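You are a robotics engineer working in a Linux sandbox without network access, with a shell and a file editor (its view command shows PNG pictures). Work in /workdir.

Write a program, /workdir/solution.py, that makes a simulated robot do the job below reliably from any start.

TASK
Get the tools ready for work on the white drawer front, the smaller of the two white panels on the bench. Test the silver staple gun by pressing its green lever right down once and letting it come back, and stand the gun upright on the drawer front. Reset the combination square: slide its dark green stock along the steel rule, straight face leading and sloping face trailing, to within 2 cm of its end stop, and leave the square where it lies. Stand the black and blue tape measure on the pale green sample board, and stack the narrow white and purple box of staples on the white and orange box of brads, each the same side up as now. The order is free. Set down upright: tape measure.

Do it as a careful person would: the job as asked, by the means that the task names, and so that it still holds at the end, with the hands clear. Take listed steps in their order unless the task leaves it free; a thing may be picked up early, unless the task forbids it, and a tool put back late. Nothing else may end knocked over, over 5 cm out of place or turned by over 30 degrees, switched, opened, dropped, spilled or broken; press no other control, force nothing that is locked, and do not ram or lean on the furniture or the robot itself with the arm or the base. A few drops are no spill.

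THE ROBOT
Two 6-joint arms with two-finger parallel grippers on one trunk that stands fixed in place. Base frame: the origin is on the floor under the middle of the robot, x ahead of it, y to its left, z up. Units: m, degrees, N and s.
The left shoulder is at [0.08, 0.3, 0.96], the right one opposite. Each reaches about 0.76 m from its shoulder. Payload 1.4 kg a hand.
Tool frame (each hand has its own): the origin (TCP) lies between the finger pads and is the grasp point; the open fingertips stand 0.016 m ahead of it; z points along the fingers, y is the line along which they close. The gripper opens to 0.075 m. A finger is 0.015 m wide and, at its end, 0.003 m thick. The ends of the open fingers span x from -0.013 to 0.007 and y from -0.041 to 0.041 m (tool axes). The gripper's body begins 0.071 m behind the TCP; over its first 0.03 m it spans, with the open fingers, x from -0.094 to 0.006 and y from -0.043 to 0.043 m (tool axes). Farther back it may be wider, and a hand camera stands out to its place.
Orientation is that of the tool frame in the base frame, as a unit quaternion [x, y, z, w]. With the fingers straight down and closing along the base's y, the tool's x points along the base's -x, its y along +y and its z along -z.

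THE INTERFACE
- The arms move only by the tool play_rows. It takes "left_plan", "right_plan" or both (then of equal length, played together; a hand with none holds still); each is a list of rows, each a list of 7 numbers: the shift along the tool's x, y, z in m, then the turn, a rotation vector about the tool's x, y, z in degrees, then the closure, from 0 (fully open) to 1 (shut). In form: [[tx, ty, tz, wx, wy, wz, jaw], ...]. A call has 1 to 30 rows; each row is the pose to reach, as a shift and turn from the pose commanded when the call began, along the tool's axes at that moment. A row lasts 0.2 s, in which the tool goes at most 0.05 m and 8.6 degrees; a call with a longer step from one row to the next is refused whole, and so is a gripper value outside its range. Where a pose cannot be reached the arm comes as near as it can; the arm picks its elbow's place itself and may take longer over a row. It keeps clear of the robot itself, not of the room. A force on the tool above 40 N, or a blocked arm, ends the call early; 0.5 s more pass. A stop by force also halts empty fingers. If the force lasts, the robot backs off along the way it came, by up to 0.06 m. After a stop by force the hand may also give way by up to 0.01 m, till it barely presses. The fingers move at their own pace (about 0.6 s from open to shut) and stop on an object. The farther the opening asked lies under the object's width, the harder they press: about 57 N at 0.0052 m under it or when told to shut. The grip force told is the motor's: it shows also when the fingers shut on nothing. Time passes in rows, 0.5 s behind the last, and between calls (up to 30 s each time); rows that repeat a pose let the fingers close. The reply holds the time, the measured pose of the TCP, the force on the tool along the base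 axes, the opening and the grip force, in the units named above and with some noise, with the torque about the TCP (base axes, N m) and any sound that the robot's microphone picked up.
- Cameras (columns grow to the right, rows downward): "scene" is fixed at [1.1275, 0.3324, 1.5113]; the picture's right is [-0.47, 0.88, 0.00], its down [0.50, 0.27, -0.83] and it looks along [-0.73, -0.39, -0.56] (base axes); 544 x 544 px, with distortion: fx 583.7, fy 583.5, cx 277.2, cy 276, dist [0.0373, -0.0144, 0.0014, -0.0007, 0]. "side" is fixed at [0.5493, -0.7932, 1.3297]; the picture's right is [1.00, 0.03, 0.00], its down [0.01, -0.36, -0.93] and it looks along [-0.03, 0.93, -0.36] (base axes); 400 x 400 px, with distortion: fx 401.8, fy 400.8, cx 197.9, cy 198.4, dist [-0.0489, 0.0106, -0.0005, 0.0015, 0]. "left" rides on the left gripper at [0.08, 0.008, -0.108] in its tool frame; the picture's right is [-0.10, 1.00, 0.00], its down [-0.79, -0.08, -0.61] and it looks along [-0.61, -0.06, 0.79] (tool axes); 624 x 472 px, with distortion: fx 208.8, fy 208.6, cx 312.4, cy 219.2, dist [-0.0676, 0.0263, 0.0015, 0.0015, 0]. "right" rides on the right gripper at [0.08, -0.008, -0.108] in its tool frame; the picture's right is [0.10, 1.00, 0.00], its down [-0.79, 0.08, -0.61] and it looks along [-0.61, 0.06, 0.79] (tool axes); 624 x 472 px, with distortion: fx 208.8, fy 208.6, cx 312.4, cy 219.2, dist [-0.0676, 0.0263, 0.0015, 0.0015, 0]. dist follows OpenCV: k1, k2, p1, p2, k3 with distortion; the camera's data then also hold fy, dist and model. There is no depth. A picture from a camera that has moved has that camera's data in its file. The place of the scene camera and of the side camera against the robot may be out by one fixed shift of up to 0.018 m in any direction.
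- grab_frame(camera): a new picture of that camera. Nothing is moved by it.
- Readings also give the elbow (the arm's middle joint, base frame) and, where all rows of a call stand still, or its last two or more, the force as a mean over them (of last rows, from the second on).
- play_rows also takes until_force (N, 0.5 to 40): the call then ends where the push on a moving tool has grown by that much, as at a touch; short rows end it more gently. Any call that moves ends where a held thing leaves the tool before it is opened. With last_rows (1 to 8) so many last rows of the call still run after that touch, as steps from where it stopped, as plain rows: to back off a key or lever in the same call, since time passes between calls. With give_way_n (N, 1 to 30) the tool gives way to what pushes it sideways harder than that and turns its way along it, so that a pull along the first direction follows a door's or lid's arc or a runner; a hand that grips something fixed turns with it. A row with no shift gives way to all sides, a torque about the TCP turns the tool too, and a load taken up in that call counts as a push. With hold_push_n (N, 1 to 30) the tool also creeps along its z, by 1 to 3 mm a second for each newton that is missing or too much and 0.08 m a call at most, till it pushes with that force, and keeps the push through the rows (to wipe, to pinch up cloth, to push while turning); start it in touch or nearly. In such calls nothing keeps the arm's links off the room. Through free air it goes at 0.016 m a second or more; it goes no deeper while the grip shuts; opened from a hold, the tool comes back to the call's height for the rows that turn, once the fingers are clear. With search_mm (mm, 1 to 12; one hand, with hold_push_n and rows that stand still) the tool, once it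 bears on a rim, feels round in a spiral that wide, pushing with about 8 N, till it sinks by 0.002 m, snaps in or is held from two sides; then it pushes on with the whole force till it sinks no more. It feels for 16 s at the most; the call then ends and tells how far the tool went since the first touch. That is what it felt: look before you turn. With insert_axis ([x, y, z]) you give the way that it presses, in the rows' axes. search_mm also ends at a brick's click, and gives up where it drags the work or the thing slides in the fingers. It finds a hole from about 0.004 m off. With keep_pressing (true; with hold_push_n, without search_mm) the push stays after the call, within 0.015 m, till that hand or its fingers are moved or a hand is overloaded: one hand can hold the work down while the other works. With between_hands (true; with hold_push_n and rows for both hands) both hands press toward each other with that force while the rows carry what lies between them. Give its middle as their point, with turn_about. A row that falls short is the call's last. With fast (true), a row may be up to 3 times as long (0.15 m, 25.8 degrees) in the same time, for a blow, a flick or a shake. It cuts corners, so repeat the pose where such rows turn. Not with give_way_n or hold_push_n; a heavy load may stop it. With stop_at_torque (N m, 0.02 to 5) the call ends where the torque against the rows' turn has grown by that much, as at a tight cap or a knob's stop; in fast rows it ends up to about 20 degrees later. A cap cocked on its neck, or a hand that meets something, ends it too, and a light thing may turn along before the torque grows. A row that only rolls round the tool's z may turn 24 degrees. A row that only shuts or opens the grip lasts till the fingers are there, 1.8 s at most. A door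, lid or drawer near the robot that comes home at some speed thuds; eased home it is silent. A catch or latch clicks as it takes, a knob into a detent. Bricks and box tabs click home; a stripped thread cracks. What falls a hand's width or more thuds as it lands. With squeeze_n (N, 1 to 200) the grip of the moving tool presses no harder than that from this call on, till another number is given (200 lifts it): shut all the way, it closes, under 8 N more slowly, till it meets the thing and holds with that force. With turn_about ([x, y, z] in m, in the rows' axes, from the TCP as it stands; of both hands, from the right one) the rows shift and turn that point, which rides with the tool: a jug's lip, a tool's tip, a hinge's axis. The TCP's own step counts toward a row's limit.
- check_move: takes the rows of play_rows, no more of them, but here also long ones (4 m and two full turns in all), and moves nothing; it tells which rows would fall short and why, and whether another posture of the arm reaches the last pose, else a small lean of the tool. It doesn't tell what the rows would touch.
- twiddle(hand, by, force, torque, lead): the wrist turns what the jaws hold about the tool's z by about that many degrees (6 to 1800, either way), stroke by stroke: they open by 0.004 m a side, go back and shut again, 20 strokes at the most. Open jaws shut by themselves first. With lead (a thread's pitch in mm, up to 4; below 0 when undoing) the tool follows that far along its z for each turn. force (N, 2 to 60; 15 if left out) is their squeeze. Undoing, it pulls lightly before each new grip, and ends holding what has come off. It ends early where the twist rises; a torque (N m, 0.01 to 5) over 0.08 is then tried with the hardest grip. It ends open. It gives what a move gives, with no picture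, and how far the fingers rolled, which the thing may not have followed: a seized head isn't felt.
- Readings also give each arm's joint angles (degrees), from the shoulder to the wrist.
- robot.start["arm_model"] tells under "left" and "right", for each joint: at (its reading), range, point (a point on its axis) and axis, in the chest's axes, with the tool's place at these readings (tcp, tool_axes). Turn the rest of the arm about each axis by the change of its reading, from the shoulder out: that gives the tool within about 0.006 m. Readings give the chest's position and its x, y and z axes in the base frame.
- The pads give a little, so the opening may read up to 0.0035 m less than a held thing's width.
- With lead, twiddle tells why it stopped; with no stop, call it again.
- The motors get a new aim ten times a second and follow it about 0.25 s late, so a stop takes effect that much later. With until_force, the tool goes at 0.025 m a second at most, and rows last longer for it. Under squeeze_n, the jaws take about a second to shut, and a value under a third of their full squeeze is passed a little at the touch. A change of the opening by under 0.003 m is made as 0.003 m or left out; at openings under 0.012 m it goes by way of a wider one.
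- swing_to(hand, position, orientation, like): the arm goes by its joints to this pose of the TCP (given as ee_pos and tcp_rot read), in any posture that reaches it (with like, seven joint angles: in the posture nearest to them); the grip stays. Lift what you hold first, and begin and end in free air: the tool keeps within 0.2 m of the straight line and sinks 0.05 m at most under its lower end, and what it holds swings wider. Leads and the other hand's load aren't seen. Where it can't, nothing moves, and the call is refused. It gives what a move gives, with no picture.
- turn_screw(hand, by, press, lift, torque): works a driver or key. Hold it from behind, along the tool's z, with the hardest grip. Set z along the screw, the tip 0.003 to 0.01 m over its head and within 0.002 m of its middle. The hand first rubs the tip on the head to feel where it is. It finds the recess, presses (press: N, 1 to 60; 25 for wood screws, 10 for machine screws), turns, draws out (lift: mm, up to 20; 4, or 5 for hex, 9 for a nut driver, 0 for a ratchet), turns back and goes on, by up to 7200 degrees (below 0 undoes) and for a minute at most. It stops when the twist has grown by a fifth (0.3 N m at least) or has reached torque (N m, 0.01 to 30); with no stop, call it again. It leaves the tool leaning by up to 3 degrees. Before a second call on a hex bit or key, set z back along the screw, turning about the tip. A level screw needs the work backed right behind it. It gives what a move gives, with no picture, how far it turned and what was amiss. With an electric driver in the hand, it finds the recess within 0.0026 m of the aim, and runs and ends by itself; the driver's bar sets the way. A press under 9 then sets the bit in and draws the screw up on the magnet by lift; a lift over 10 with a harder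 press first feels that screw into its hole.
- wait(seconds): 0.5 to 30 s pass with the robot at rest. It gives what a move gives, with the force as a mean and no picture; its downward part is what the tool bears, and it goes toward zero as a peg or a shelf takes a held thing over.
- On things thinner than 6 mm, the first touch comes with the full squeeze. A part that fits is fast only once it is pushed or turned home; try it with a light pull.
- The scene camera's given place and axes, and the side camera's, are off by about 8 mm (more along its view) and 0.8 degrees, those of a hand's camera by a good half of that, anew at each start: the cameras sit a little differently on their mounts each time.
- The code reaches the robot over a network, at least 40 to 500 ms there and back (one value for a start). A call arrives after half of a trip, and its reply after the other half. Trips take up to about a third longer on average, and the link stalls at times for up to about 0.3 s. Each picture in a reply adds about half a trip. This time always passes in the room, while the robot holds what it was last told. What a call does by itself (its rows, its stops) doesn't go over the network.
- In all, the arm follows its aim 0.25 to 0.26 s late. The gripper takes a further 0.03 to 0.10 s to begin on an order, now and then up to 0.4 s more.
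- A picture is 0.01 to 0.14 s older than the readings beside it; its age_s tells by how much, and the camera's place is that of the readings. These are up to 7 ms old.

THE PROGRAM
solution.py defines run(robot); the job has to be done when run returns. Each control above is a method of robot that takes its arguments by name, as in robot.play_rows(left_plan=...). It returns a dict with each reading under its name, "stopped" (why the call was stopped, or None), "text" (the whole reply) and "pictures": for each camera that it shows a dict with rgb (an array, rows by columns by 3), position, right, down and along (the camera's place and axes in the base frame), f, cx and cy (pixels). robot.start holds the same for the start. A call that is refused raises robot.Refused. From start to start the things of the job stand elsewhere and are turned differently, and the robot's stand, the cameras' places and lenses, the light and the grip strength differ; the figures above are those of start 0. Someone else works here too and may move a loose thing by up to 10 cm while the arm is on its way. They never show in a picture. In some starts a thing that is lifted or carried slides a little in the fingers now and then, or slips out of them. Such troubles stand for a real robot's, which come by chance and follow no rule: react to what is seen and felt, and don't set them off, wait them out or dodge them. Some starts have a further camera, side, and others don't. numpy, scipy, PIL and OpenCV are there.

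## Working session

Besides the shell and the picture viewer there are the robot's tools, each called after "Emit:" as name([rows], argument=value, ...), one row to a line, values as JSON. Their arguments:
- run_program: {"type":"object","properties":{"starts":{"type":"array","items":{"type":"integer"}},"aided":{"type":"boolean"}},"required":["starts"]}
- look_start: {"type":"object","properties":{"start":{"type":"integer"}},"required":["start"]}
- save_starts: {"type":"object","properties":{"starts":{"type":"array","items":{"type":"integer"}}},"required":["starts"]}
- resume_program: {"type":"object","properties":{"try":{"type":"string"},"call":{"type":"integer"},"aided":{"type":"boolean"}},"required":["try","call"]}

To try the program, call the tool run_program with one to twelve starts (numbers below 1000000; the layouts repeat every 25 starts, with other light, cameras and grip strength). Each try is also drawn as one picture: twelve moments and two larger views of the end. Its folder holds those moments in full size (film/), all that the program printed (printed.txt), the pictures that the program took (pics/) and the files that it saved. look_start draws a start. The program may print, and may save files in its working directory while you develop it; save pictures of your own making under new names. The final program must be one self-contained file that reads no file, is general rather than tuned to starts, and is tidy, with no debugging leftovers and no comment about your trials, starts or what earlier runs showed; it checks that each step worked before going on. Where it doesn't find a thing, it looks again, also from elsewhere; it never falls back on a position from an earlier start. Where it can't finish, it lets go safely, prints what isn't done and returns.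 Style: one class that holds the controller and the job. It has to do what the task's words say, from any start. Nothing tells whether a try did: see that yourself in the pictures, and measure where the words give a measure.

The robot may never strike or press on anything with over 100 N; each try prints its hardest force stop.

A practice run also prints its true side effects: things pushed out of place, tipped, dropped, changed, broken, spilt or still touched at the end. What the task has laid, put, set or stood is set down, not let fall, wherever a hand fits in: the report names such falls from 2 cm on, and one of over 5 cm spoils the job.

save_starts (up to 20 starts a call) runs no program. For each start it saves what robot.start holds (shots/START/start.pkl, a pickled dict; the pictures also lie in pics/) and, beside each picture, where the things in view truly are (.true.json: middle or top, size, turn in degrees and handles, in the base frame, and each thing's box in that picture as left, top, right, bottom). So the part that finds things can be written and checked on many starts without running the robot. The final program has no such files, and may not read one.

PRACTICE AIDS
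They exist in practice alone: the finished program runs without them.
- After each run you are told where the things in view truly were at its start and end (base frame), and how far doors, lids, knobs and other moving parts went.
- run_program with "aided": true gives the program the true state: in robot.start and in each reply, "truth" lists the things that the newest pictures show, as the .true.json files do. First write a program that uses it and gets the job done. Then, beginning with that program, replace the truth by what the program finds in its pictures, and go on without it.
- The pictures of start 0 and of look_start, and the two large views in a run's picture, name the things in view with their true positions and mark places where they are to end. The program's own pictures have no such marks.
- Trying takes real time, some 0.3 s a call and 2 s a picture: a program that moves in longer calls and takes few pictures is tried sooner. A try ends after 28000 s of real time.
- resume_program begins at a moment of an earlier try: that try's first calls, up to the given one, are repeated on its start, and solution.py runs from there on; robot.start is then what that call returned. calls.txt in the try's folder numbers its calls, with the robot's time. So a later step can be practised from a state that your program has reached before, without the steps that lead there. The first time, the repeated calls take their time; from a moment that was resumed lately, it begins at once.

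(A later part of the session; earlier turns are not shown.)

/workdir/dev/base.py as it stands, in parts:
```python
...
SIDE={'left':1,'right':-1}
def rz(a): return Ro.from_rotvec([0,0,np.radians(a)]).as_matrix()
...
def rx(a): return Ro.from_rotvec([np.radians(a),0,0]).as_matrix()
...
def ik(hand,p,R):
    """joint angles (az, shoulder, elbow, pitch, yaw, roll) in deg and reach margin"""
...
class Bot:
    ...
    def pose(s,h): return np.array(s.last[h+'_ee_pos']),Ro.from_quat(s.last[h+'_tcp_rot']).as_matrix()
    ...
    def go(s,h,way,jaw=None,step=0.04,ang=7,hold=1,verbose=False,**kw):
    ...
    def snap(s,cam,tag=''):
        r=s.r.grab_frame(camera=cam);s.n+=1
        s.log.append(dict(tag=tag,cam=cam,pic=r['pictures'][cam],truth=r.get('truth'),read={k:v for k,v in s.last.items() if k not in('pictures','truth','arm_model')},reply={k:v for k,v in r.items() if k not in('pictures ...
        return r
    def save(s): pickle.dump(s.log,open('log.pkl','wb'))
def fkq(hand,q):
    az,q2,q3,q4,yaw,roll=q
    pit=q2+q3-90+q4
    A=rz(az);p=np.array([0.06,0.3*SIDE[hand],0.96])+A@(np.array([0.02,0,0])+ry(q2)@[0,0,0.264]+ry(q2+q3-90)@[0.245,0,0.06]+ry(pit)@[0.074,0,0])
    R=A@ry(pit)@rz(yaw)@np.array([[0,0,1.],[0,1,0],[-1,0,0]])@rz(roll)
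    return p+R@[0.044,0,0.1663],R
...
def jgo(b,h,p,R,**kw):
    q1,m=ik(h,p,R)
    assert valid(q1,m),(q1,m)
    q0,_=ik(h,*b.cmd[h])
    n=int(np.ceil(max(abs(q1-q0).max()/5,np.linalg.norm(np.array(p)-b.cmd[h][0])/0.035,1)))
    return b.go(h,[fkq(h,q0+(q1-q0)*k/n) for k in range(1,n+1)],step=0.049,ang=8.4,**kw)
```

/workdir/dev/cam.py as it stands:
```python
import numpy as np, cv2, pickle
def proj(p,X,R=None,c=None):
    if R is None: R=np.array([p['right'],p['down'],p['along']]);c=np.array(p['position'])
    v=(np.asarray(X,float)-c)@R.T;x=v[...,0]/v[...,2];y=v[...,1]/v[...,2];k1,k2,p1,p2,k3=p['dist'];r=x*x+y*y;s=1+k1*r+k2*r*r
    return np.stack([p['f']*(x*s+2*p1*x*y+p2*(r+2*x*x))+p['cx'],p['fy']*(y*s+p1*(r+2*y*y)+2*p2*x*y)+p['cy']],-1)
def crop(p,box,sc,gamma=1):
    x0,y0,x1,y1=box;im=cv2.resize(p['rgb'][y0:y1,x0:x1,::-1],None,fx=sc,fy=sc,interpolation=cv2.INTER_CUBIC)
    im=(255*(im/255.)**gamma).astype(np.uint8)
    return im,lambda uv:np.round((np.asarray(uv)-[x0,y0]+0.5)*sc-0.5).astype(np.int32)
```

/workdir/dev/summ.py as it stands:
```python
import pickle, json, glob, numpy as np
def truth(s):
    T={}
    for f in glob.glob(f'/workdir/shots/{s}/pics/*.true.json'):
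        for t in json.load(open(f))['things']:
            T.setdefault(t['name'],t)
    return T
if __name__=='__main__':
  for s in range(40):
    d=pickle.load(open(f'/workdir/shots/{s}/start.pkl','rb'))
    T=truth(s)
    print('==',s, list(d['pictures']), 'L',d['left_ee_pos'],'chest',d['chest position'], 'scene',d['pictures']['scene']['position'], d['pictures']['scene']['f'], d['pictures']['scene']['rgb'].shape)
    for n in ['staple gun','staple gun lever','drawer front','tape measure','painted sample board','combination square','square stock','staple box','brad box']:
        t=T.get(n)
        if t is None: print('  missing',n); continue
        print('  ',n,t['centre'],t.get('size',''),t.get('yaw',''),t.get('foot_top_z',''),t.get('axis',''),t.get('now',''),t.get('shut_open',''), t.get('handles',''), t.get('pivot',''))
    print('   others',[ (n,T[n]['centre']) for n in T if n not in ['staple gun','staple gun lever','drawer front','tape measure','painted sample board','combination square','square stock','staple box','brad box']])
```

View /workdir/view/a.jpg

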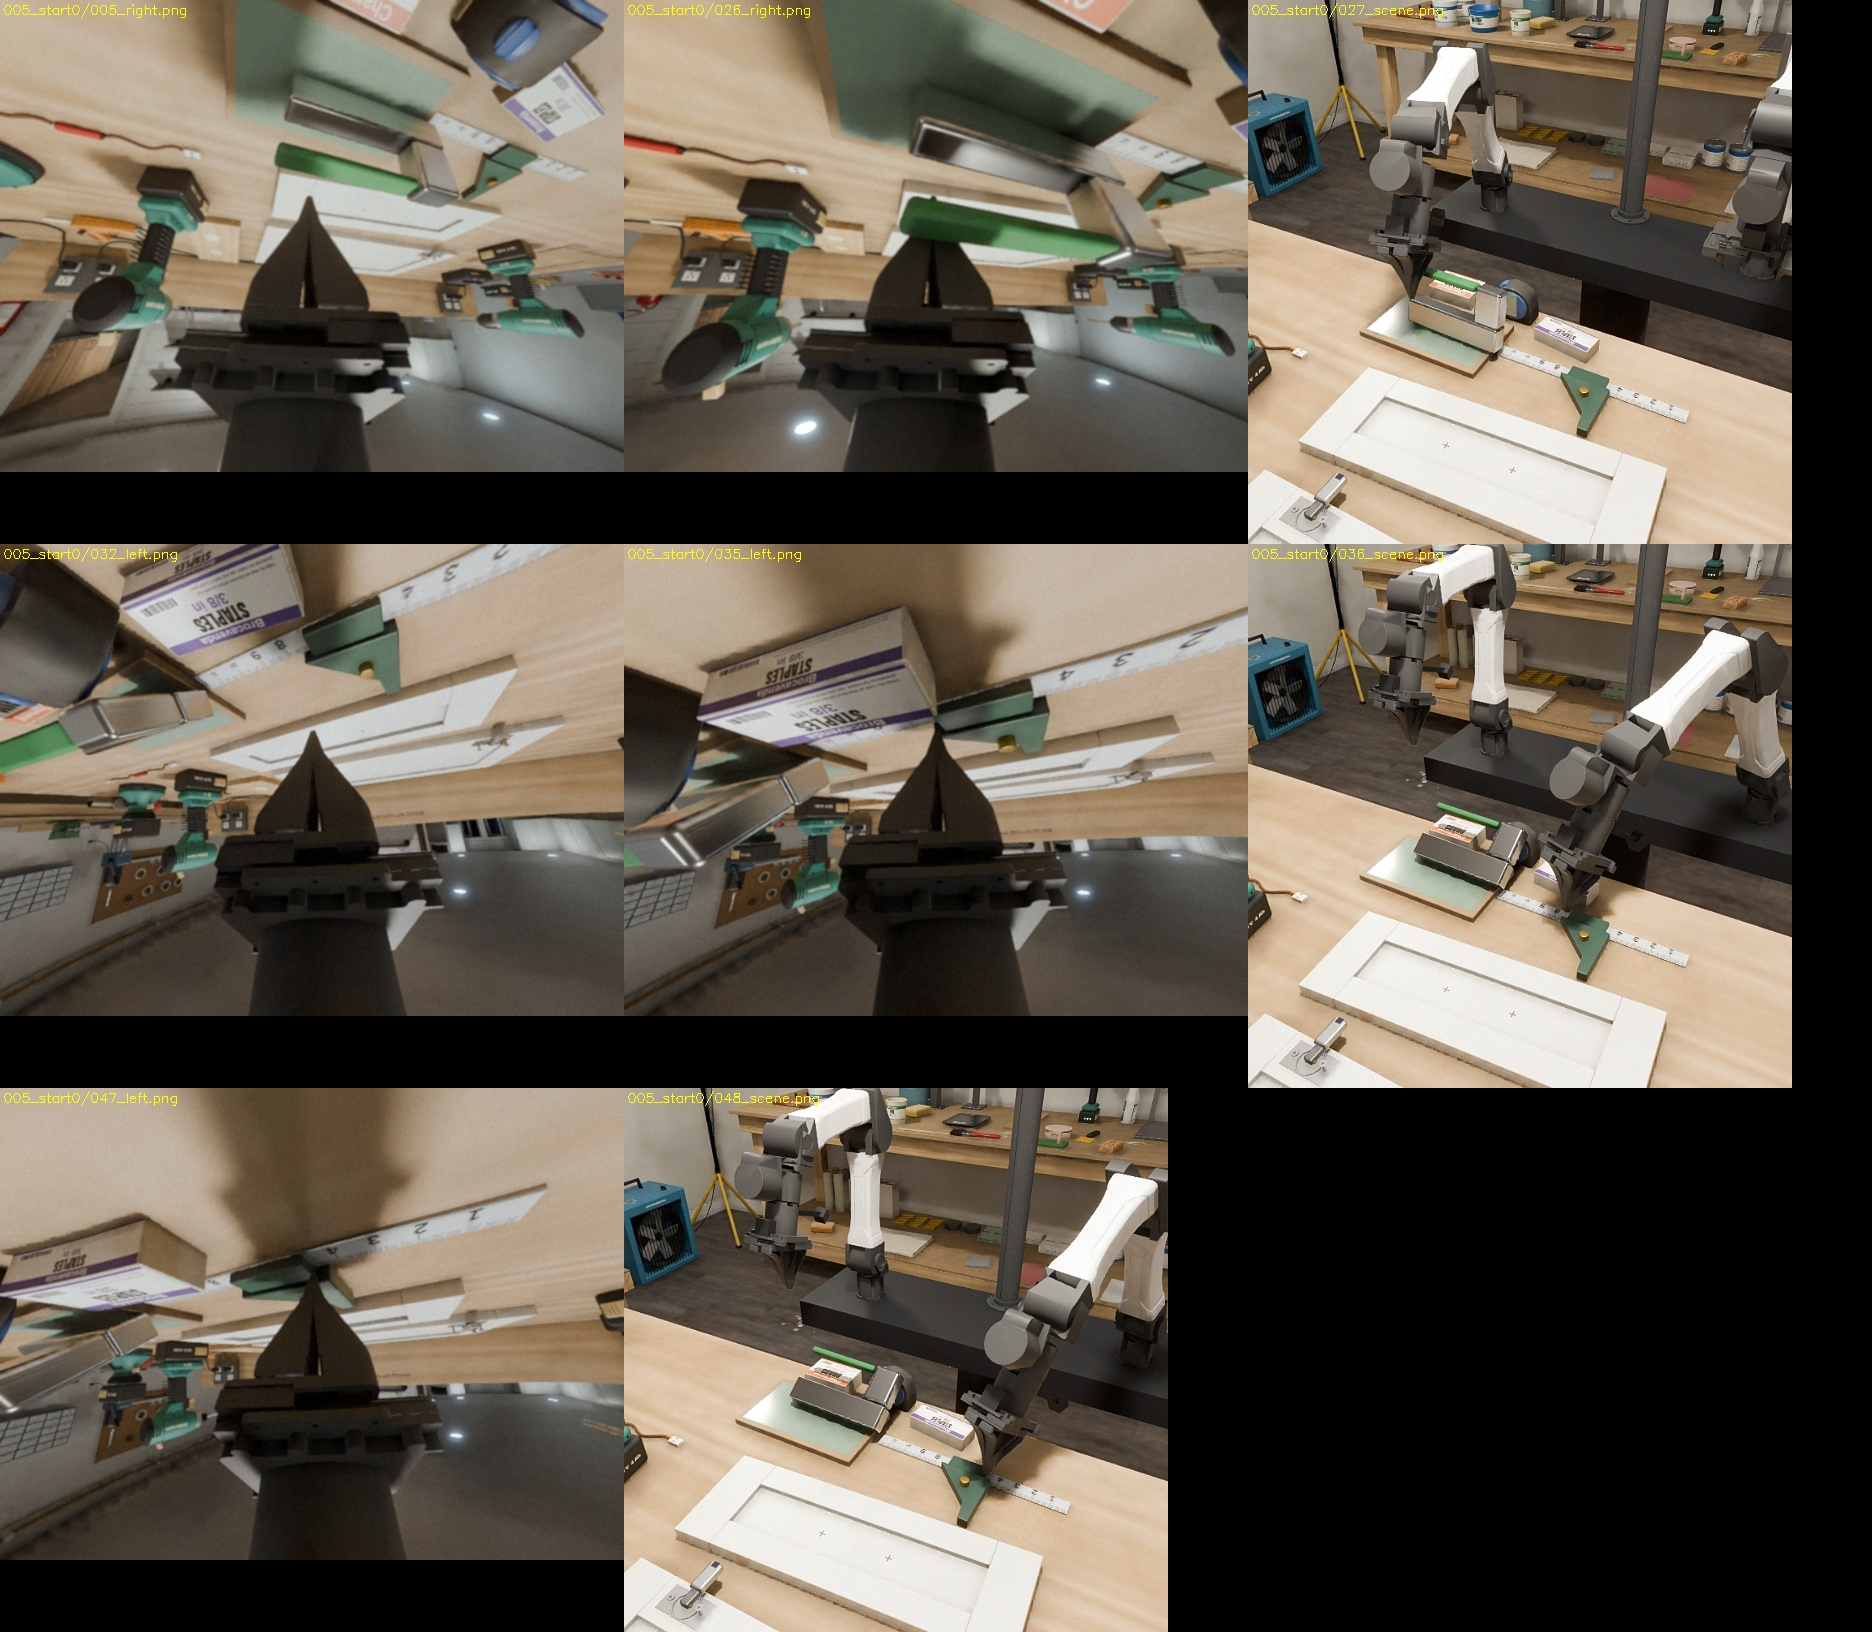

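```bash
cd /workdir/dev; cat > fitk.py <<'E'
from base import *
import re,sys
def jac(h,q):
    p,R=fkq(h,q);J=np.zeros((6,6))
    for i in range(6):
        d=np.array(q,float);d[i]+=1e-3;p2,R2=fkq(h,d)
        J[:3,i]=(p2-p)/np.radians(1e-3);J[3:,i]=Ro.from_matrix(R2@R.T).as_rotvec()/np.radians(1e-3)
    return J
def myq(h,a):
    s=1 if h=='right' else -1
    return np.array([s*a[0],a[1],a[3],a[4],s*(90-a[5])*-1*-1 if 0 else s*(90-a[5]),s*a[6]])
if __name__=='__main__':
  D=[];Tq=[]
  for f in sys.argv[1:]:
    for l in open(f):
        m=re.match(r'(\d+) t=\S+ (\w+) p \[(.*?)\] err mm \[(.*?)\] rot \[(.*?)\] F (\[.*?\]) T (\[.*?\]) w .* q (\[.*\])',l)
        if not m: continue
        h=m[2];v=lambda s:np.array(s.split(),float)
        q=myq(h,eval(m[8]));J=jac(h,q)
        p,R=fkq(h,q)
        pc=v(m[3])-v(m[4])/1000;Rc=Ro.from_rotvec(-v(m[5]),degrees=True).as_matrix()@R
        qc,_=ik(h,pc,Rc);qm,_=ik(h,v(m[3]),R)
        tau=J.T@np.r_[eval(m[6]),eval(m[7])]
        D.append(qm-qc);Tq.append(tau)
        print(m[1],h,np.round(qm-qc,1),np.round(tau,2), np.round((p-v(m[3]))*1000,1))
  D=np.radians(D);Tq=np.array(Tq)
  for i in range(6): print(i,np.polyfit(D[:,i],Tq[:,i],1),np.corrcoef(D[:,i],Tq[:,i])[0,1])
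E
python3 fitk.py ../runs/005_start0/printed.txt
```

```text
1 left [-0.1  0.4  0.5 -0.1 -0.  -0. ] [ 0.12  0.37  0.5  -0.02  0.04 -0.01] [ 0.   0.1 -0.1]
2 right [ 0.2  0.5  0.2  0.2 -0.1  0.2] [-0.13  0.55  0.55 -0.15 -0.17 -0.09] [0.1 0.1 0.1]
3 right [-0.1 -0.  -0.6  0.6  0.1 -0. ] [-0.4   0.76  1.54  1.71 -0.11 -0.  ] [ 0.1  0.4 -0.1]
5 right [-0.1  0.4 -0.6  0.4  0.   0.1] [ 0.06 -0.6  -1.15 -1.01  0.04  0.03] [ 0.1 -0.1 -0.1]
6 right [-0.1  0.1 -0.6  0.2  0.1  0. ] [ 0.26 -1.56 -2.   -1.41  0.08  0.04] [-0.1 -0.2 -0.6]
7 right [-0.1 -0.2 -1.1  0.4  0.   0. ] [-0.01 -2.61 -2.72 -1.57  0.01  0.  ] [ 0.3 -0.3  0. ]
8 right [-0.1 -0.6 -1.5  0.7 -0.1  0.1] [-0.08 -2.58 -2.68 -1.51 -0.02  0.02] [-0.2  0.5 -0.3]
9 right [-0.1 -1.2 -1.4  0.5 -0.   0.1] [-0.11 -2.76 -2.53 -1.17 -0.04  0.  ] [ 0.  -0.3 -0.1]
10 right [-0.  -1.6 -1.5  0.6 -0.1  0.2] [ 0.01 -3.83 -3.22 -1.27  0.01  0.  ] [-0.1  0.  -0.5]
11 right [-0.  -1.8 -2.   0.9 -0.1  0.2] [-0.34 -4.14 -3.31 -1.16 -0.08 -0.02] [-0.2 -0.1 -0.2]
12 right [-0.  -2.2 -2.1  1.  -0.1  0.2] [ 0.38 -4.47 -3.46 -1.09  0.1   0.03] [0.1 0.1 0.2]
13 right [ 0.  -2.7 -1.9  0.6 -0.2  0.1] [-0.13 -4.2  -2.59 -0.29 -0.04  0.03] [0.3 0.1 0.6]
14 right [ 0.  -2.8 -2.4 -1.7 -1.1  0.2] [-0.37 -4.57 -3.52 -1.15 -0.07 -0.03] [-0.1  0.1  0.3]
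15 right [-0.2 -2.9 -2.1 -4.1 -1.2  0.1] [-0.41 -4.73 -3.86 -1.47 -0.11 -0.05] [ 0.  -0.3 -0. ]
16 right [-0.2 -2.8 -2.7 -5.1 -1.3 -0. ] [-0.09 -4.51 -3.79 -1.57 -0.09  0.01] [-0.1  0.5 -0.5]
17 right [-0.2 -1.3 -1.  -2.2 -0.7  0. ] [-0.42 -2.33 -2.1  -0.89 -0.18 -0.01] [ 0.1 -0.3 -0.2]
18 right [-0.2 -1.6 -1.4 -1.7 -0.7  0. ] [-0.31 -3.35 -3.29 -1.48 -0.1  -0.06] [ 0.1 -0.2  0.4]
19 right [-0.3 -1.8 -1.7 -2.3 -0.5 -0. ] [-0.01 -4.17 -4.24 -2.01  0.1   0.06] [ 0.1 -0.2  0. ]
20 right [-0.4 -2.1 -2.1 -3.1 -0.7 -0. ] [-0.49 -3.91 -3.86 -1.77 -0.11  0.01] [-0.1  0.   0.3]
23 right [-0.1 -0.6  0.5 -0.2 -0.  -0.1] [-0.17  1.16  1.87  1.84 -0.07 -0.04] [ 0.3 -0.2  0.4]
24 right [ 0.3  0.4 -0.6  0.5 -0.3  0.2] [ 0.25 -0.58 -1.5  -0.86  0.14  0.05] [0.  0.2 0.1]
25 left [-0.1 -0.5  0.2  0.7  0.1 -0.2] [0.19 0.32 1.12 0.95 0.08 0.06] [-0.1  0.2 -0.3]
27 left [ 0.1 -0.3 -1.   0.7 -0.1 -0.2] [ 0.09 -0.85 -0.49 -0.02  0.01  0.02] [-0.3 -0.2 -0.3]
30 left [-0.6  0.4 -1.4  0.4 -0.  -0.6] [-0.93 -1.15 -1.95 -1.17 -0.32 -0.14] [-0.5  0.  -0.4]
31 left [-0.7  0.5 -1.2 -0.5 -0.6 -0.8] [-0.7  -1.05 -1.95 -1.22 -0.27 -0.14] [ 0.4 -0.   0. ]
32 left [-0.6  0.4 -1.1 -0.6 -0.6 -0.7] [-0.64 -0.95 -2.08 -1.39 -0.19 -0.1 ] [-0.1 -0.5  0. ]
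33 left [-0.7  0.4 -1.  -0.6 -0.5 -0.7] [-0.49 -0.77 -1.91 -1.29 -0.2  -0.13] [-0.  -0.1  0.1]
34 left [-0.6  0.4 -1.  -0.8 -0.6 -0.7] [-0.68 -0.97 -1.84 -1.13 -0.25 -0.09] [0.2 0.3 0.1]
35 left [-0.5  0.4 -1.  -0.7 -0.6 -0.8] [-0.25 -0.74 -1.81 -1.21 -0.1  -0.08] [-0.1 -0.  -0.4]
36 left [-0.6  0.3 -0.9 -0.8 -0.7 -0.8] [-0.75 -0.9  -1.96 -1.27 -0.3  -0.13] [0.1 0.4 0.3]
37 left [-0.6  0.3 -0.8 -0.8 -0.7 -0.8] [-0.56 -0.62 -1.94 -1.36 -0.22 -0.08] [-0.1 -0.2  0.1]
40 left [ 0.2  0.9  0.5 -0.3 -0.2  0.2] [-0.    1.27  1.    0.26 -0.04  0.06] [-0.4 -0.4 -0.4]
41 left [ 0.1 -0.5 -0.1 -0.3 -0.3  0.3] [-0.22 -0.12  0.45  0.47 -0.09  0.03] [ 0.  -0.2 -0.1]
42 left [ 0.1 -0.6 -0.5  0.3 -0.2  0.3] [ 0.16 -0.88 -0.75 -0.2   0.07  0.05] [ 0.4  0.1 -0.1]
43 left [ 0.1 -0.7 -0.1  0.2 -0.2  0.3] [-0.28 -0.83 -0.62 -0.09 -0.11  0.01] [ 0.1  0.  -0.1]
44 left [ 0.1 -0.8 -0.2  0.2 -0.2  0.3] [ 0.25 -0.7  -0.44 -0.    0.08  0.09] [ 0.1 -0.1  0.1]
45 left [ 0.1 -1.  -0.7  0.8 -0.2  0.2] [ 0.19 -1.57 -1.35 -0.35  0.06  0.03] [ 0.2 -0.2  0.1]
46 left [-0.  -1.5 -0.9  1.3 -0.2  0.2] [ 0.34 -3.03 -2.61 -0.8   0.11  0.06] [ 0.1 -0.2 -0. ]
47 left [ 0.  -1.8 -1.6  2.3 -0.2  0.3] [-0.24 -4.04 -3.26 -0.79 -0.06  0.02] [-0.2  0.2 -0.6]
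48 left [ 0.  -2.5 -1.6  2.6 -0.2  0.3] [ 0.14 -4.24 -3.13 -0.61  0.04  0.05] [0.  0.1 0.1]
49 left [ 0.  -3.1 -1.7  2.9 -0.2  0.3] [-0.47 -5.36 -3.67 -0.49 -0.18 -0.01] [0.1 0.1 0.3]
50 left [ 0.  -3.7 -1.8  3.4 -0.2  0.3] [-0.44 -5.84 -3.74 -0.26 -0.15 -0.01] [-0.2  0.1 -0. ]
51 left [ 0.1 -0.2  1.2 -0.6 -0.1  0.1] [-0.46  1.35  2.5   1.65 -0.2  -0.04] [ 0.  -0.2  0.2]
0 [46.6032 -0.0807] 0.6607595259060205
1 [81.7152 -0.7101] 0.8778602500628995
2 [107.2876   0.0897] 0.9218262844871142
3 [10.2769 -0.6475] 0.31507720297590847
4 [ 7.1802 -0.0275] 0.36220326332790287
5 [ 7.3389 -0.0063] 0.7639949948761842
```

```bash
cd /workdir/dev; cat > geo.py <<'E'
from cam import *
from base import *
from summ import truth
from scipy.optimize import least_squares
from scipy.ndimage import map_coordinates
import json
def rect(t,z,inset=0):
    l,w=t['size'][0]/2-inset,t['size'][1]/2-inset
    c=np.array([[l,w,0],[-l,w,0],[-l,-w,0],[l,-w,0]])@rz(t['yaw']).T+[t['centre'][0],t['centre'][1],z]
    return c
def corners(t): return np.vstack([rect(t,t['foot_top_z'][0]),rect(t,t['foot_top_z'][1])])
def fitcam(s,cam):
    d=pickle.load(open(f'/workdir/shots/{s}/start.pkl','rb'));p=d['pictures'][cam]
    T=[t for t in json.load(open(f'/workdir/shots/{s}/pics/000_{cam}.true.json'))['things'] if 'box' in t and 'size' in t and t['name'] in ('staple gun','drawer front','tape measure','painted sample board','combination square','staple box','brad box')]
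    R0=np.array([p['right'],p['down'],p['along']]);c0=p['position']
    def cam_(x): return R0@Ro.from_rotvec(x[3:]).as_matrix().T,c0+x[:3]
    def res(x):
        r=[]
        for t in T:
            u=proj(p,corners(t),*cam_(x));r+=list(np.r_[u.min(0),u.max(0)]-t['box'])
        return np.r_[r,x[:3]/0.05,x[3:]/0.05]
    o=least_squares(res,np.zeros(6),loss='soft_l1')
    return p,cam_(o.x),o.x,o.fun
if __name__=='__main__':
    for s in range(6):
        p,C,x,r=fitcam(s,'scene');print(s,np.round(x[:3]*1000,1),np.round(np.degrees(x[3:]),2),np.round(r[:-6],1))
E
python3 geo.py
```

```text
0 [ 19.   13.8 -18.3] [-0.18  1.39 -0.6 ] [ -4.3 -23.1   1.7   0.7   2.   -2.5   0.1  25.7  -2.9  -3.5   0.9   2.7   0.3   0.4   0.4  -0.7  -0.7   0.2  -0.6   0.   -0.1   1.8   0.2   2.3   0.   -0.8  -0.5  -1.5]
1 [ 17.6 -10.   -2.9] [ 0.03 -0.21  0.51] [ -1.1 -23.5   0.    1.2   0.2   0.3   0.3  -2.1   0.3  -6.6   0.1   1.9   0.2  -0.4   0.3   0.9   0.4  -0.5  -0.3  -0.6  -0.8   0.5  -0.7   0.7   0.3  -0.3   0.1   1.6]
2 [ 37.6  31.6 -14. ] [-0.38  1.48 -0.12] [ -4.7 -26.2   1.1   1.5   2.1  -0.5   0.7  17.3  -1.5  -4.8   0.9   2.6   0.6  -3.2   0.1  -0.5  -0.8   0.1  -1.3   0.2   0.7   2.6  -0.1   4.8  -0.1  -0.3  -1.1  -3.9]
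3 [ 3.  43.4 18.2] [-1.68  0.97 -0.69] [ -0.3 -21.5  -0.2   0.3   2.9   1.4  -0.3  -3.2   0.4  -7.1   0.3   0.1  -0.   -0.   -0.5   1.7   1.3  -1.4   0.2   3.5  -1.6  -0.5   0.5   1.3 -48.   -0.7  -0.2  55.6]
4 [21.2 16.   1.6] [-0.22  1.66  0.72] [ -4.6 -30.1   1.    1.3   1.5  -2.    0.4  35.   -1.   -5.5   0.9   2.    0.8   0.3  -0.   -0.9  -0.8   0.2  -0.4  -0.3  -0.9   0.9   0.6   3.8   0.   -0.3  -0.5  -1.1]
5 [-9.9 25.4  8.3] [-0.2   0.41  0.81] [ -1.4 -20.9   2.3   1.3   0.9   0.   -0.2  -0.5  -1.2  -7.2   1.7   1.9  -0.5  -0.1  -0.2   0.6  -0.1  -1.2  -0.3  -0.6  -0.4   0.2   0.1   1.1   0.8  -0.3  -0.    2.6]
```

```bash
cd /workdir/dev; cat > geo2.py <<'E'
from geo import *
def edgefit(p,R,c,segs,K=(10,6,4,3,3)):
    img=np.log(cv2.GaussianBlur(p['rgb'].astype(np.float32),(0,0),0.8)+10)
    X=[];T=[];I=[];W=[]
    for a,b,inn,w in segs:
        n=max(3,int(np.linalg.norm(b-a)/0.006))
        for t in (np.arange(n)+.5)/n: X.append(a+(b-a)*t);T.append(b-a);I.append(inn);W.append(w)
    X,T,I,W=map(np.array,(X,T,I,W))
    for k in K:
        u=proj(p,X,R,c);t=proj(p,X+T*1e-3,R,c)-u;n=np.stack([t[:,1],-t[:,0]],1);n/=np.linalg.norm(n,axis=1)[:,None]
        n*=np.sign(((proj(p,X+(I-X)*1e-3,R,c)-u)*n).sum(1))[:,None]
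        s=np.arange(-k-1,k+1.01,0.25);g=(u[:,None]+n[:,None]*s[None,:,None]).astype(np.float32)
        v=(cv2.remap(img,g[...,0],g[...,1],cv2.INTER_CUBIC,borderMode=cv2.BORDER_REPLICATE)*W[:,None]).sum(-1)
        d=v[:,8:]-v[:,:-8];j=d.argmax(1);ok=d.max(1)>0.06;off=s[4:-4][j];tg=u+n*off[:,None]
        cam=lambda x:(R@Ro.from_rotvec(x[3:]).as_matrix().T,c+x[:3])
        o=least_squares(lambda x:np.r_[((proj(p,X,*cam(x))-tg)*n).sum(1)[ok],x[:3]/0.05,x[3:]/0.1],np.zeros(6),loss='cauchy',f_scale=k/5)
        R,c=cam(o.x)
    return R,c,np.median(abs(o.fun))
def prismsegs(t,c,w,top_only=False):
    lo,hi=rect(t,t['foot_top_z'][0]),rect(t,t['foot_top_z'][1]);m=np.array(t['centre']);S=[]
    for i in range(4):
        a,b=hi[i],hi[(i+1)%4];nr=(a+b)/2-m;nr[2]=0
        if (c-a)@nr>0:
            if not top_only:S.append((lo[i],lo[(i+1)%4],m,w))
        else:S.append((a,b,m,w))
    return S
def cams(s,cam):
    d=pickle.load(open(f'/workdir/shots/{s}/start.pkl','rb'));p=d['pictures'][cam];T=truth(s)
    R0=np.array([p['right'],p['down'],p['along']]);c0=p['position']
    wh=np.array([-1,0,1.])
    segs=prismsegs(T['drawer front'],c0,wh)+prismsegs(T['combination square'],c0,wh)
    for nm,w in (('staple box',np.array([0,0,.6])),('brad box',np.array([0,0,.6]))): segs+=prismsegs(T[nm],c0,w,True)
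    b=rect(T['painted sample board'],0.892,0.010)
    segs+=[(b[i],b[(i+1)%4],b.mean(0),np.array([-1,1.,0])) for i in range(4)]
    bx={t['name']:t['box'] for t in json.load(open(f'/workdir/shots/{s}/pics/000_{cam}.true.json'))['things'] if 'box' in t}
    du=[]
    for nm in ('painted sample board','combination square','staple box','brad box'):
        if nm in bx:
            u=proj(p,corners(T[nm]));du.append((np.array(bx[nm]).reshape(2,2)-[u.min(0),u.max(0)]).mean(0))
    du=np.median(du,0)/p['f'];R0=Ro.from_rotvec([-du[1],du[0],0]).as_matrix()@R0
    return p,T,*edgefit(p,R0,c0,segs)
def rectify(p,R,c,o,a,b,na,nb,res=0.00025):
    i,j=np.meshgrid(np.arange(na),np.arange(nb));X=o+i[...,None]*res*np.array(a)+j[...,None]*res*np.array(b)
    u=proj(p,X,R,c).astype(np.float32);return cv2.remap(p['rgb'],u[...,0],u[...,1],cv2.INTER_CUBIC)
if __name__=='__main__':
    out={}
    for s in range(40):
        p,T,R,c,r=cams(s,'scene');out[s]=(R,c,r);R0=np.array([p['right'],p['down'],p['along']])
        print(s,np.round((c-p['position'])*1000,1),np.round(Ro.from_matrix(R.T@R0).as_rotvec(degrees=True),2),round(r,2))
    pickle.dump(out,open('scenecams.pkl','wb'))
E
python3 geo2.py
cat > geo3.py <<'E'
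from geo2 import *
C=pickle.load(open('scenecams.pkl','rb'))
def avg(name,z,x0,x1,y0,y1,res=0.00025,side=None,sel=None):
    acc=[]
    for s in range(40):
        R,c,r=C[s]
        if r>0.4 or (sel and not sel(c,truth(s)[name])): continue
        p=pickle.load(open(f'/workdir/shots/{s}/start.pkl','rb'))['pictures']['scene'];t=truth(s)[name];A=rz(t['yaw']);o=np.array([*t['centre'][:2],t['foot_top_z'][0]])
        if side is None: im=rectify(p,R,c,o+A@[x0,y1,z],A[:,0],-A[:,1],int((x1-x0)/res),int((y1-y0)/res),res)
        else: im=rectify(p,R,c,o+A@[x0,z,y1],A[:,0],[0,0,-1],int((x1-x0)/res),int((y1-y0)/res),res)
        acc.append(im)
    im=np.median(acc,0).astype(np.uint8)[...,::-1].copy();im=cv2.normalize(im,None,0,255,cv2.NORM_MINMAX)
    st=0.01 if res<0.0004 else 0.02
    for x in np.arange(np.ceil(x0/st)*st,x1,st):
        i=int(round((x-x0)/res));cv2.putText(im,'%d'%round(x*1000),(i-8,12),0,0.35,(0,0,255),1)
        for y in np.arange(np.ceil(y0/st)*st,y1,st):
            j=int(round((y1-y)/res));cv2.circle(im,(i,j),1,(0,0,255),-1)
            if i<st/res*1.01:cv2.putText(im,'%d'%round(y*1000),(0,j+4),0,0.35,(0,0,255),1)
    print(name,len(acc));return im
def paste(ims,W=1900):
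    can=np.zeros((2400,W,3),np.uint8);x=y=h=0
    for im in ims:
        if x+im.shape[1]>W:x=0;y+=h+4;h=0
        can[y:y+im.shape[0],x:x+im.shape[1]]=im;x+=im.shape[1]+4;h=max(h,im.shape[0])
    return can[:y+h]
if __name__=='__main__':
  ims=[avg('drawer front',0.019,-0.24,0.24,-0.09,0.09,0.0005),avg('painted sample board',0.012,-0.12,0.12,-0.075,0.075,0.0003),
  avg('combination square',0.016,-0.07,0.05,-0.03,0.12),avg('combination square',0.012,-0.07,0.05,-0.03,0.12),avg('staple box',0.025,-0.06,0.06,-0.03,0.03),avg('brad box',0.03,-0.05,0.05,-0.04,0.04),
  avg('staple gun',0.098,-0.10,0.11,-0.03,0.03),avg('staple gun',0.014,-0.10,0.11,-0.01,0.115,side=1,sel=lambda c,t:c[0]>1.0),
  avg('tape measure',0.016,-0.05,0.05,-0.01,0.08,side=1,sel=lambda c,t:(c-t['centre'])@rz(t['yaw'])[:,1]>0.45),avg('tape measure',-0.016,-0.05,0.05,-0.01,0.08,side=1,sel=lambda c,t:(c-t['centre'])@rz(t['yaw'])[:,1]<-0.45)]
  cv2.imwrite('/workdir/view/a.png',paste(ims))
E
python3 geo3.py
```

```text
0 [-3.   8.2 -1. ] [ 0.24 -0.32 -0.62] 0.26
1 [23.6  2.1 -2.7] [-0.37  0.21  0.32] 0.29
2 [12.   2.  12.7] [ 1.61 -0.36 -0.33] 0.47
3 [ 1.1 36.5 27.8] [-1.16  1.38 -0.28] 0.49
4 [31.1 -2.4 20.6] [1.09 1.47 0.01] 0.72
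5 [ 2.3 28.9  9.6] [-0.26  0.9   0.55] 0.27
6 [15.4  7.1 -4.6] [0.03 1.98 0.1 ] 0.51
7 [15.2 22.2 26.4] [ 0.4  -0.28  0.24] 0.51
8 [ 30.8  -3.6 -15.5] [ 1.03  3.18 -0.28] 0.48
9 [-4.2 -2.4 -5. ] [-0.    0.25 -0.42] 0.27
10 [-16.5  13.3  -7. ] [-0.72 -0.8  -0.14] 0.25
11 [ 9.1  4.5 11.7] [0.6  0.87 0.45] 0.25
12 [10.3 -8.4  7.4] [ 1.21  0.87 -0.25] 0.24
13 [12.6 27.9 11.7] [0.12 0.79 0.22] 0.28
14 [ 24.  -15.8   9.5] [ 0.38  0.08 -0.43] 0.49
15 [-15.    5.   -4.9] [-0.04  0.52 -0.51] 0.26
16 [ -8.4 -40.5  -8.7] [1.19 0.23 0.37] 0.29
17 [ 23.6 -12.9 -12.5] [-0.53  1.99 -0.35] 0.5
18 [3.  7.7 0.1] [-0.61 -0.04 -0.64] 0.27
19 [ -5.3  24.9 -10.5] [-0.57 -1.5   0.03] 0.27
20 [-9.9 -7.  -1.4] [-0.65  0.    0.01] 0.25
21 [  5.3 -12.3  14.7] [ 0.85 -0.53 -0.29] 0.25
22 [ 19.8 -20.6   5.1] [ 1.81  1.1  -1.18] 0.48
23 [ 1.9 15.2 25.6] [ 0.33 -0.61  0.08] 0.26
24 [ 9.8 39.6  5.2] [-1.08 -0.37  0.19] 0.27
25 [ 14.2 -10.4  11.7] [ 0.17 -0.61  0.02] 0.26
26 [21.  20.2 19.9] [-0.75  1.57  0.32] 0.3
27 [8.7 2.9 7.3] [-0.35  0.95 -0.51] 0.27
28 [ 51.9   1.6 -18.2] [-0.4   2.65 -0.13] 0.57
29 [-14.7 -10.2  -8.2] [ 0.59 -0.22 -0.02] 0.24
30 [11.6 -3.4  1.7] [ 0.05 -0.33 -0.41] 0.25
31 [-4.5 23.4 -9.2] [-0.88 -1.14 -0.02] 0.27
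32 [35.8 26.3 14.2] [-1.28  1.09 -0.27] 0.49
33 [-0.7  6.8 -0.1] [-0.95  0.88  0.48] 0.28
34 [ 1.8 -0.1 -6.7] [-0.96  0.71  0.12] 0.46
35 [-9.4 21.8 -5.8] [-1.58 -0.6   1.  ] 0.25
36 [-3.9 25.8 -4.6] [-1.21 -0.32  1.05] 0.25
37 [-3.1 -1.1  8.1] [-0.22 -0.09  0.03] 0.28
38 [  3.2   8.3 -20.5] [-0.88  0.03 -0.12] 0.25
39 [-3.7  5.7  5.9] [-0.16  0.03 -0.88] 0.27
drawer front 28
painted sample board 28
combination square 28
combination square 28
staple box 28
brad box 28
staple gun 28
staple gun 8
tape measure 8
tape measure 4
```

View /workdir/view/a.png

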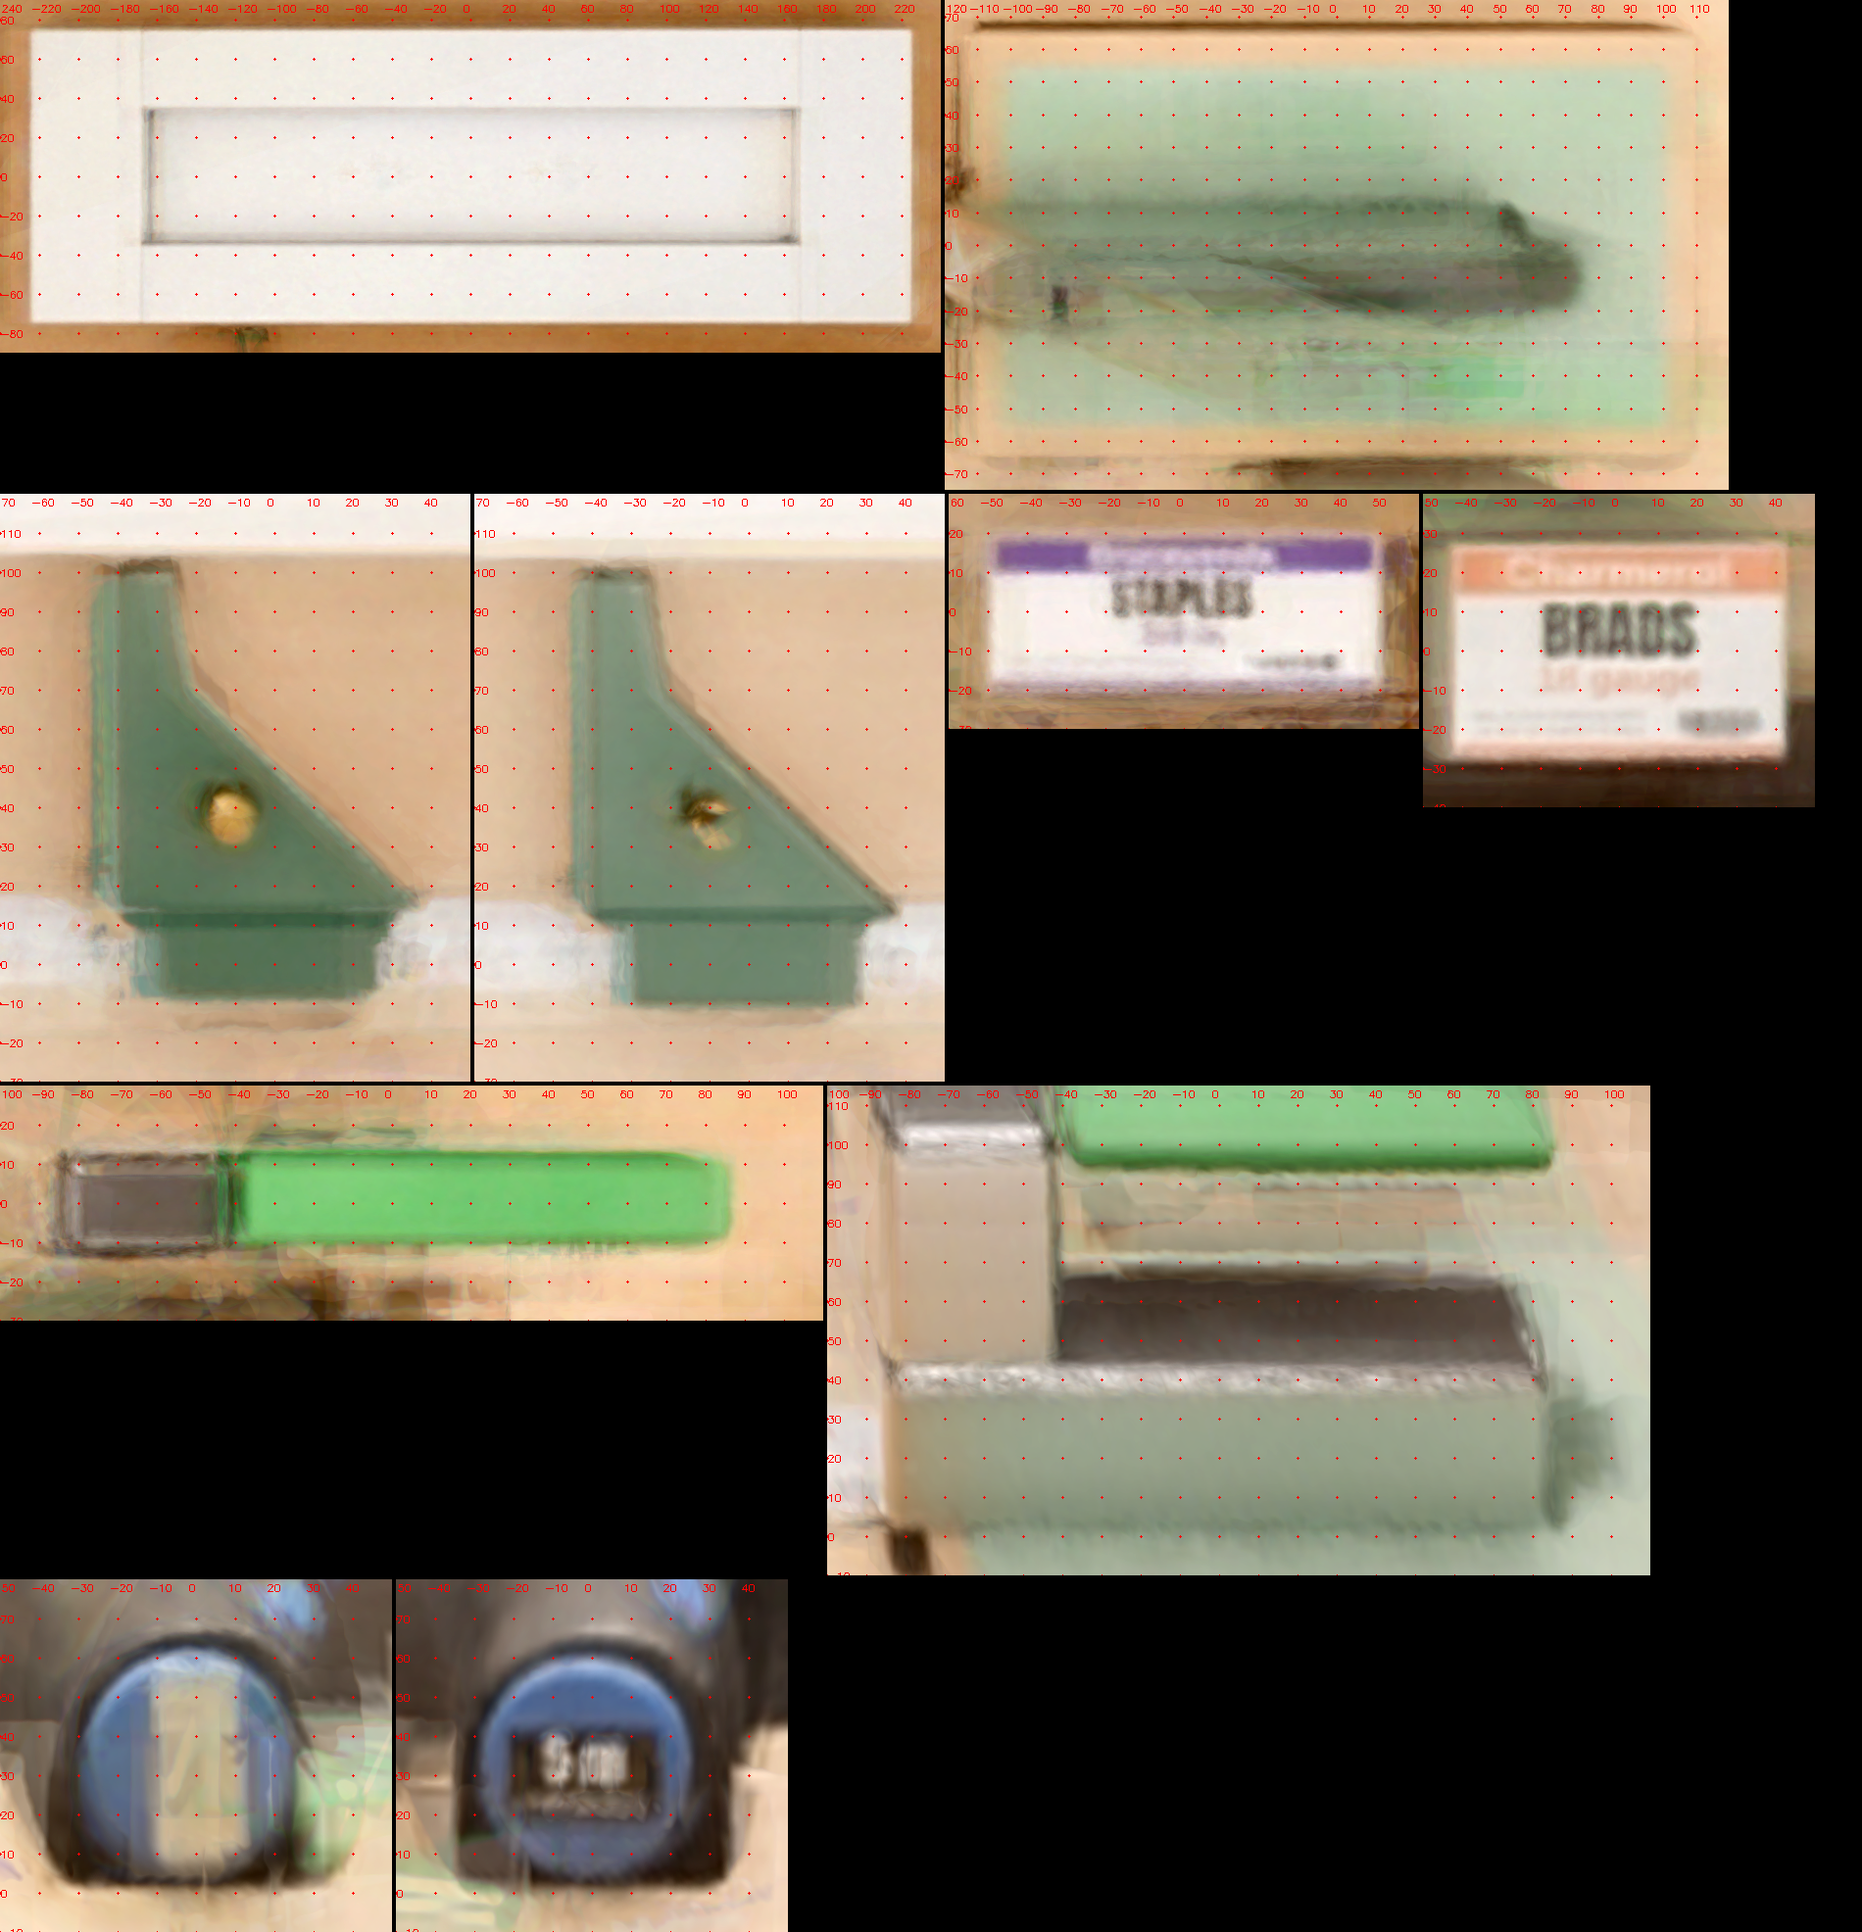

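```bash
cd /workdir/dev; cat >> base.py <<'E'
KP=np.array([80,80,80,10,10,10.])
def jac(h,q):
    p,R=fkq(h,q);J=np.zeros((6,6))
    for i in range(6):
        d=np.array(q,float);d[i]+=1e-3;p2,R2=fkq(h,d)
        J[:3,i]=(p2-p)/np.radians(1e-3);J[3:,i]=Ro.from_matrix(R2@R.T).as_rotvec()/np.radians(1e-3)
    return J
def qnow(b,h): return ik(h,*b.pose(h))[0]
def qcmd(b,h): return ik(h,*b.cmd[h])[0]
def qgo(b,h,qs,rate=5,lin=0.035,**kw):
    way=[];q0=qcmd(b,h)
    for q1 in np.atleast_2d(qs):
        n=int(np.ceil(max(abs(q1-q0).max()/rate,np.linalg.norm(fkq(h,q1)[0]-fkq(h,q0)[0])/lin,1)))
        way+=[fkq(h,q0+(q1-q0)*k/n) for k in range(1,n+1)];q0=q1
    return b.go(h,way,step=0.049,ang=8.4,**kw)
def load(b,h):
    q=qnow(b,h);d=q-qcmd(b,h);return np.round(d,2),np.round(np.linalg.solve(jac(h,q).T,KP*np.radians(d)),2)
def settle(b,h,p,R,n=2,**kw):
    qd=ik(h,p,R)[0]
    for i in range(n):
        e=qd-qnow(b,h);qgo(b,h,qcmd(b,h)+e,lin=0.02,**kw)
        print('   settle err',np.round((b.pose(h)[0]-p)*1000,1),np.round(qnow(b,h)-qd,2),'defl',*load(b,h))
def tr(b,*names):
    for t in b.last.get('truth') or []:
        if t['name'] in names: print('     ',t['name'],t['centre'],t.get('yaw'),t.get('tilt'),t.get('now'))
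def frame(z,y):
    z=np.array(z,float);z/=np.linalg.norm(z);y=np.array(y,float);y-=z*(y@z);y/=np.linalg.norm(y);return np.stack([np.cross(y,z),y,z],1)
E
cat > e4.py <<'E'
def run(robot):
    b=Bot(robot)
    for h in SIDE:
        p,R=b.cmd[h]
        b.go(h,[(p+[-0.02,0,0.12],R)])
    T={t['name']:t for t in robot.start['truth']}
    h='right'
    for hh in SIDE:
        qgo(b,hh,[-22*SIDE[hh],25,54,84,0,0]);b.snap(hh,'survey')
    qgo(b,'left',[0,0,80,84,0,0])
    pv=np.array(T['staple gun lever']['pivot'])
    a=np.radians(15);R=frame([np.sin(a),0,-np.cos(a)],[1,0,0])
    arc=lambda d:pv+0.108*np.array([0,-np.cos(np.radians(d)),-np.sin(np.radians(d))])
    print(ik(h,arc(0),R),ik(h,arc(0)+[0,0,.03],R))
    jgo(b,h,arc(0)+[0,0,0.035],R);b.snap(h,'prepinch')
    settle(b,h,arc(0),R,3);b.snap(h,'pinch')
    b.go(h,[b.cmd[h]],jaw=1,hold=4);tr(b,'staple gun lever','staple gun');b.snap(h,'pinched')
    p0,R0=b.pose(h)
    F=0;ang=0
    for F in (5,10,14,18,22,26,30,34,38):
        p,_=b.pose(h);ang=np.degrees(np.arcsin(np.clip((p0[2]-p[2])/0.108,0,0.4)))+2
        pd=p0+arc(ang)-arc(0);pd[2]=p[2];qd=ik(h,pd,rx(ang*0.5)@R0)[0]
        qc=qd+np.degrees(jac(h,qd).T@[0,0,-F,0,0,0]/KP)
        qgo(b,h,qc,lin=0.01,hold=2);print('  F',F,'moved',np.round((b.pose(h)[0]-p0)*1000,1),*load(b,h));tr(b,'staple gun lever','staple gun')
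        if b.last['stopped']:break
        if [t['now'] for t in b.last['truth'] if t['name']=='staple gun lever'][0]>17.5:
            if F<0:break
            b.snap(h,'pressed');b.snap('scene','pressed');break
    qgo(b,h,ik(h,p0,R0)[0],lin=0.01,hold=2);tr(b,'staple gun lever','staple gun')
    b.go(h,[b.cmd[h]],jaw=0,hold=4);tr(b,'staple gun lever','staple gun')
    jgo(b,h,arc(0)+[0,0,0.035],R)
    qgo(b,h,[10,0,80,80,0,60])
    g=np.array(T['staple gun']['centre']);gp=np.array([g[0],g[1]+0.005,0.986])
    R=frame([1,0.25,0],[0,0,1])
    print(R,ik(h,gp,R))
    jgo(b,h,gp+[-0.07,-0.02,0.05],R,jaw=0.45);b.snap(h,'preH')
    settle(b,h,gp-R[:,2]*0.05,R,2);b.snap(h,'preH');b.snap('scene')
    settle(b,h,gp,R,2);b.snap(h,'H')
    b.go(h,[b.cmd[h]],jaw=1,hold=4);tr(b,'staple gun lever','staple gun')
    for dz in (0.01,0.02,0.03,0.03):
        settle(b,h,gp+[0,0,dz],R,1);tr(b,'staple gun lever','staple gun')
    b.snap(h,'held');b.snap('scene');b.snap('side')
    d=T['drawer front'];tg=np.array([d['centre'][0]+0.004,d['centre'][1]-0.07,0.986+0.03])
    print(ik(h,tg,R))
    settle(b,h,(gp+[0,0,0.03]+tg)/2,R,1);tr(b,'staple gun lever','staple gun')
    settle(b,h,tg,R,2);tr(b,'staple gun lever','staple gun');b.snap(h,'held')
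    for dz in (0.015,0.025,0.035,0.035):
        settle(b,h,tg-[0,0,dz],R,1);tr(b,'staple gun lever','staple gun')
    qgo(b,h,qnow(b,h),lin=0.01);tr(b,'staple gun lever','staple gun')
    b.go(h,[b.cmd[h]],jaw=0.45,hold=4);tr(b,'staple gun lever','staple gun');b.snap(h,'placed');b.snap('scene');b.snap('side')
    p,R=b.cmd[h];b.go(h,[(p-R[:,2]*0.06,R)],step=0.015);tr(b,'staple gun lever','staple gun')
    b.save()
E
cat base.py e4.py > ../solution.py
```

```text
(no output)
```

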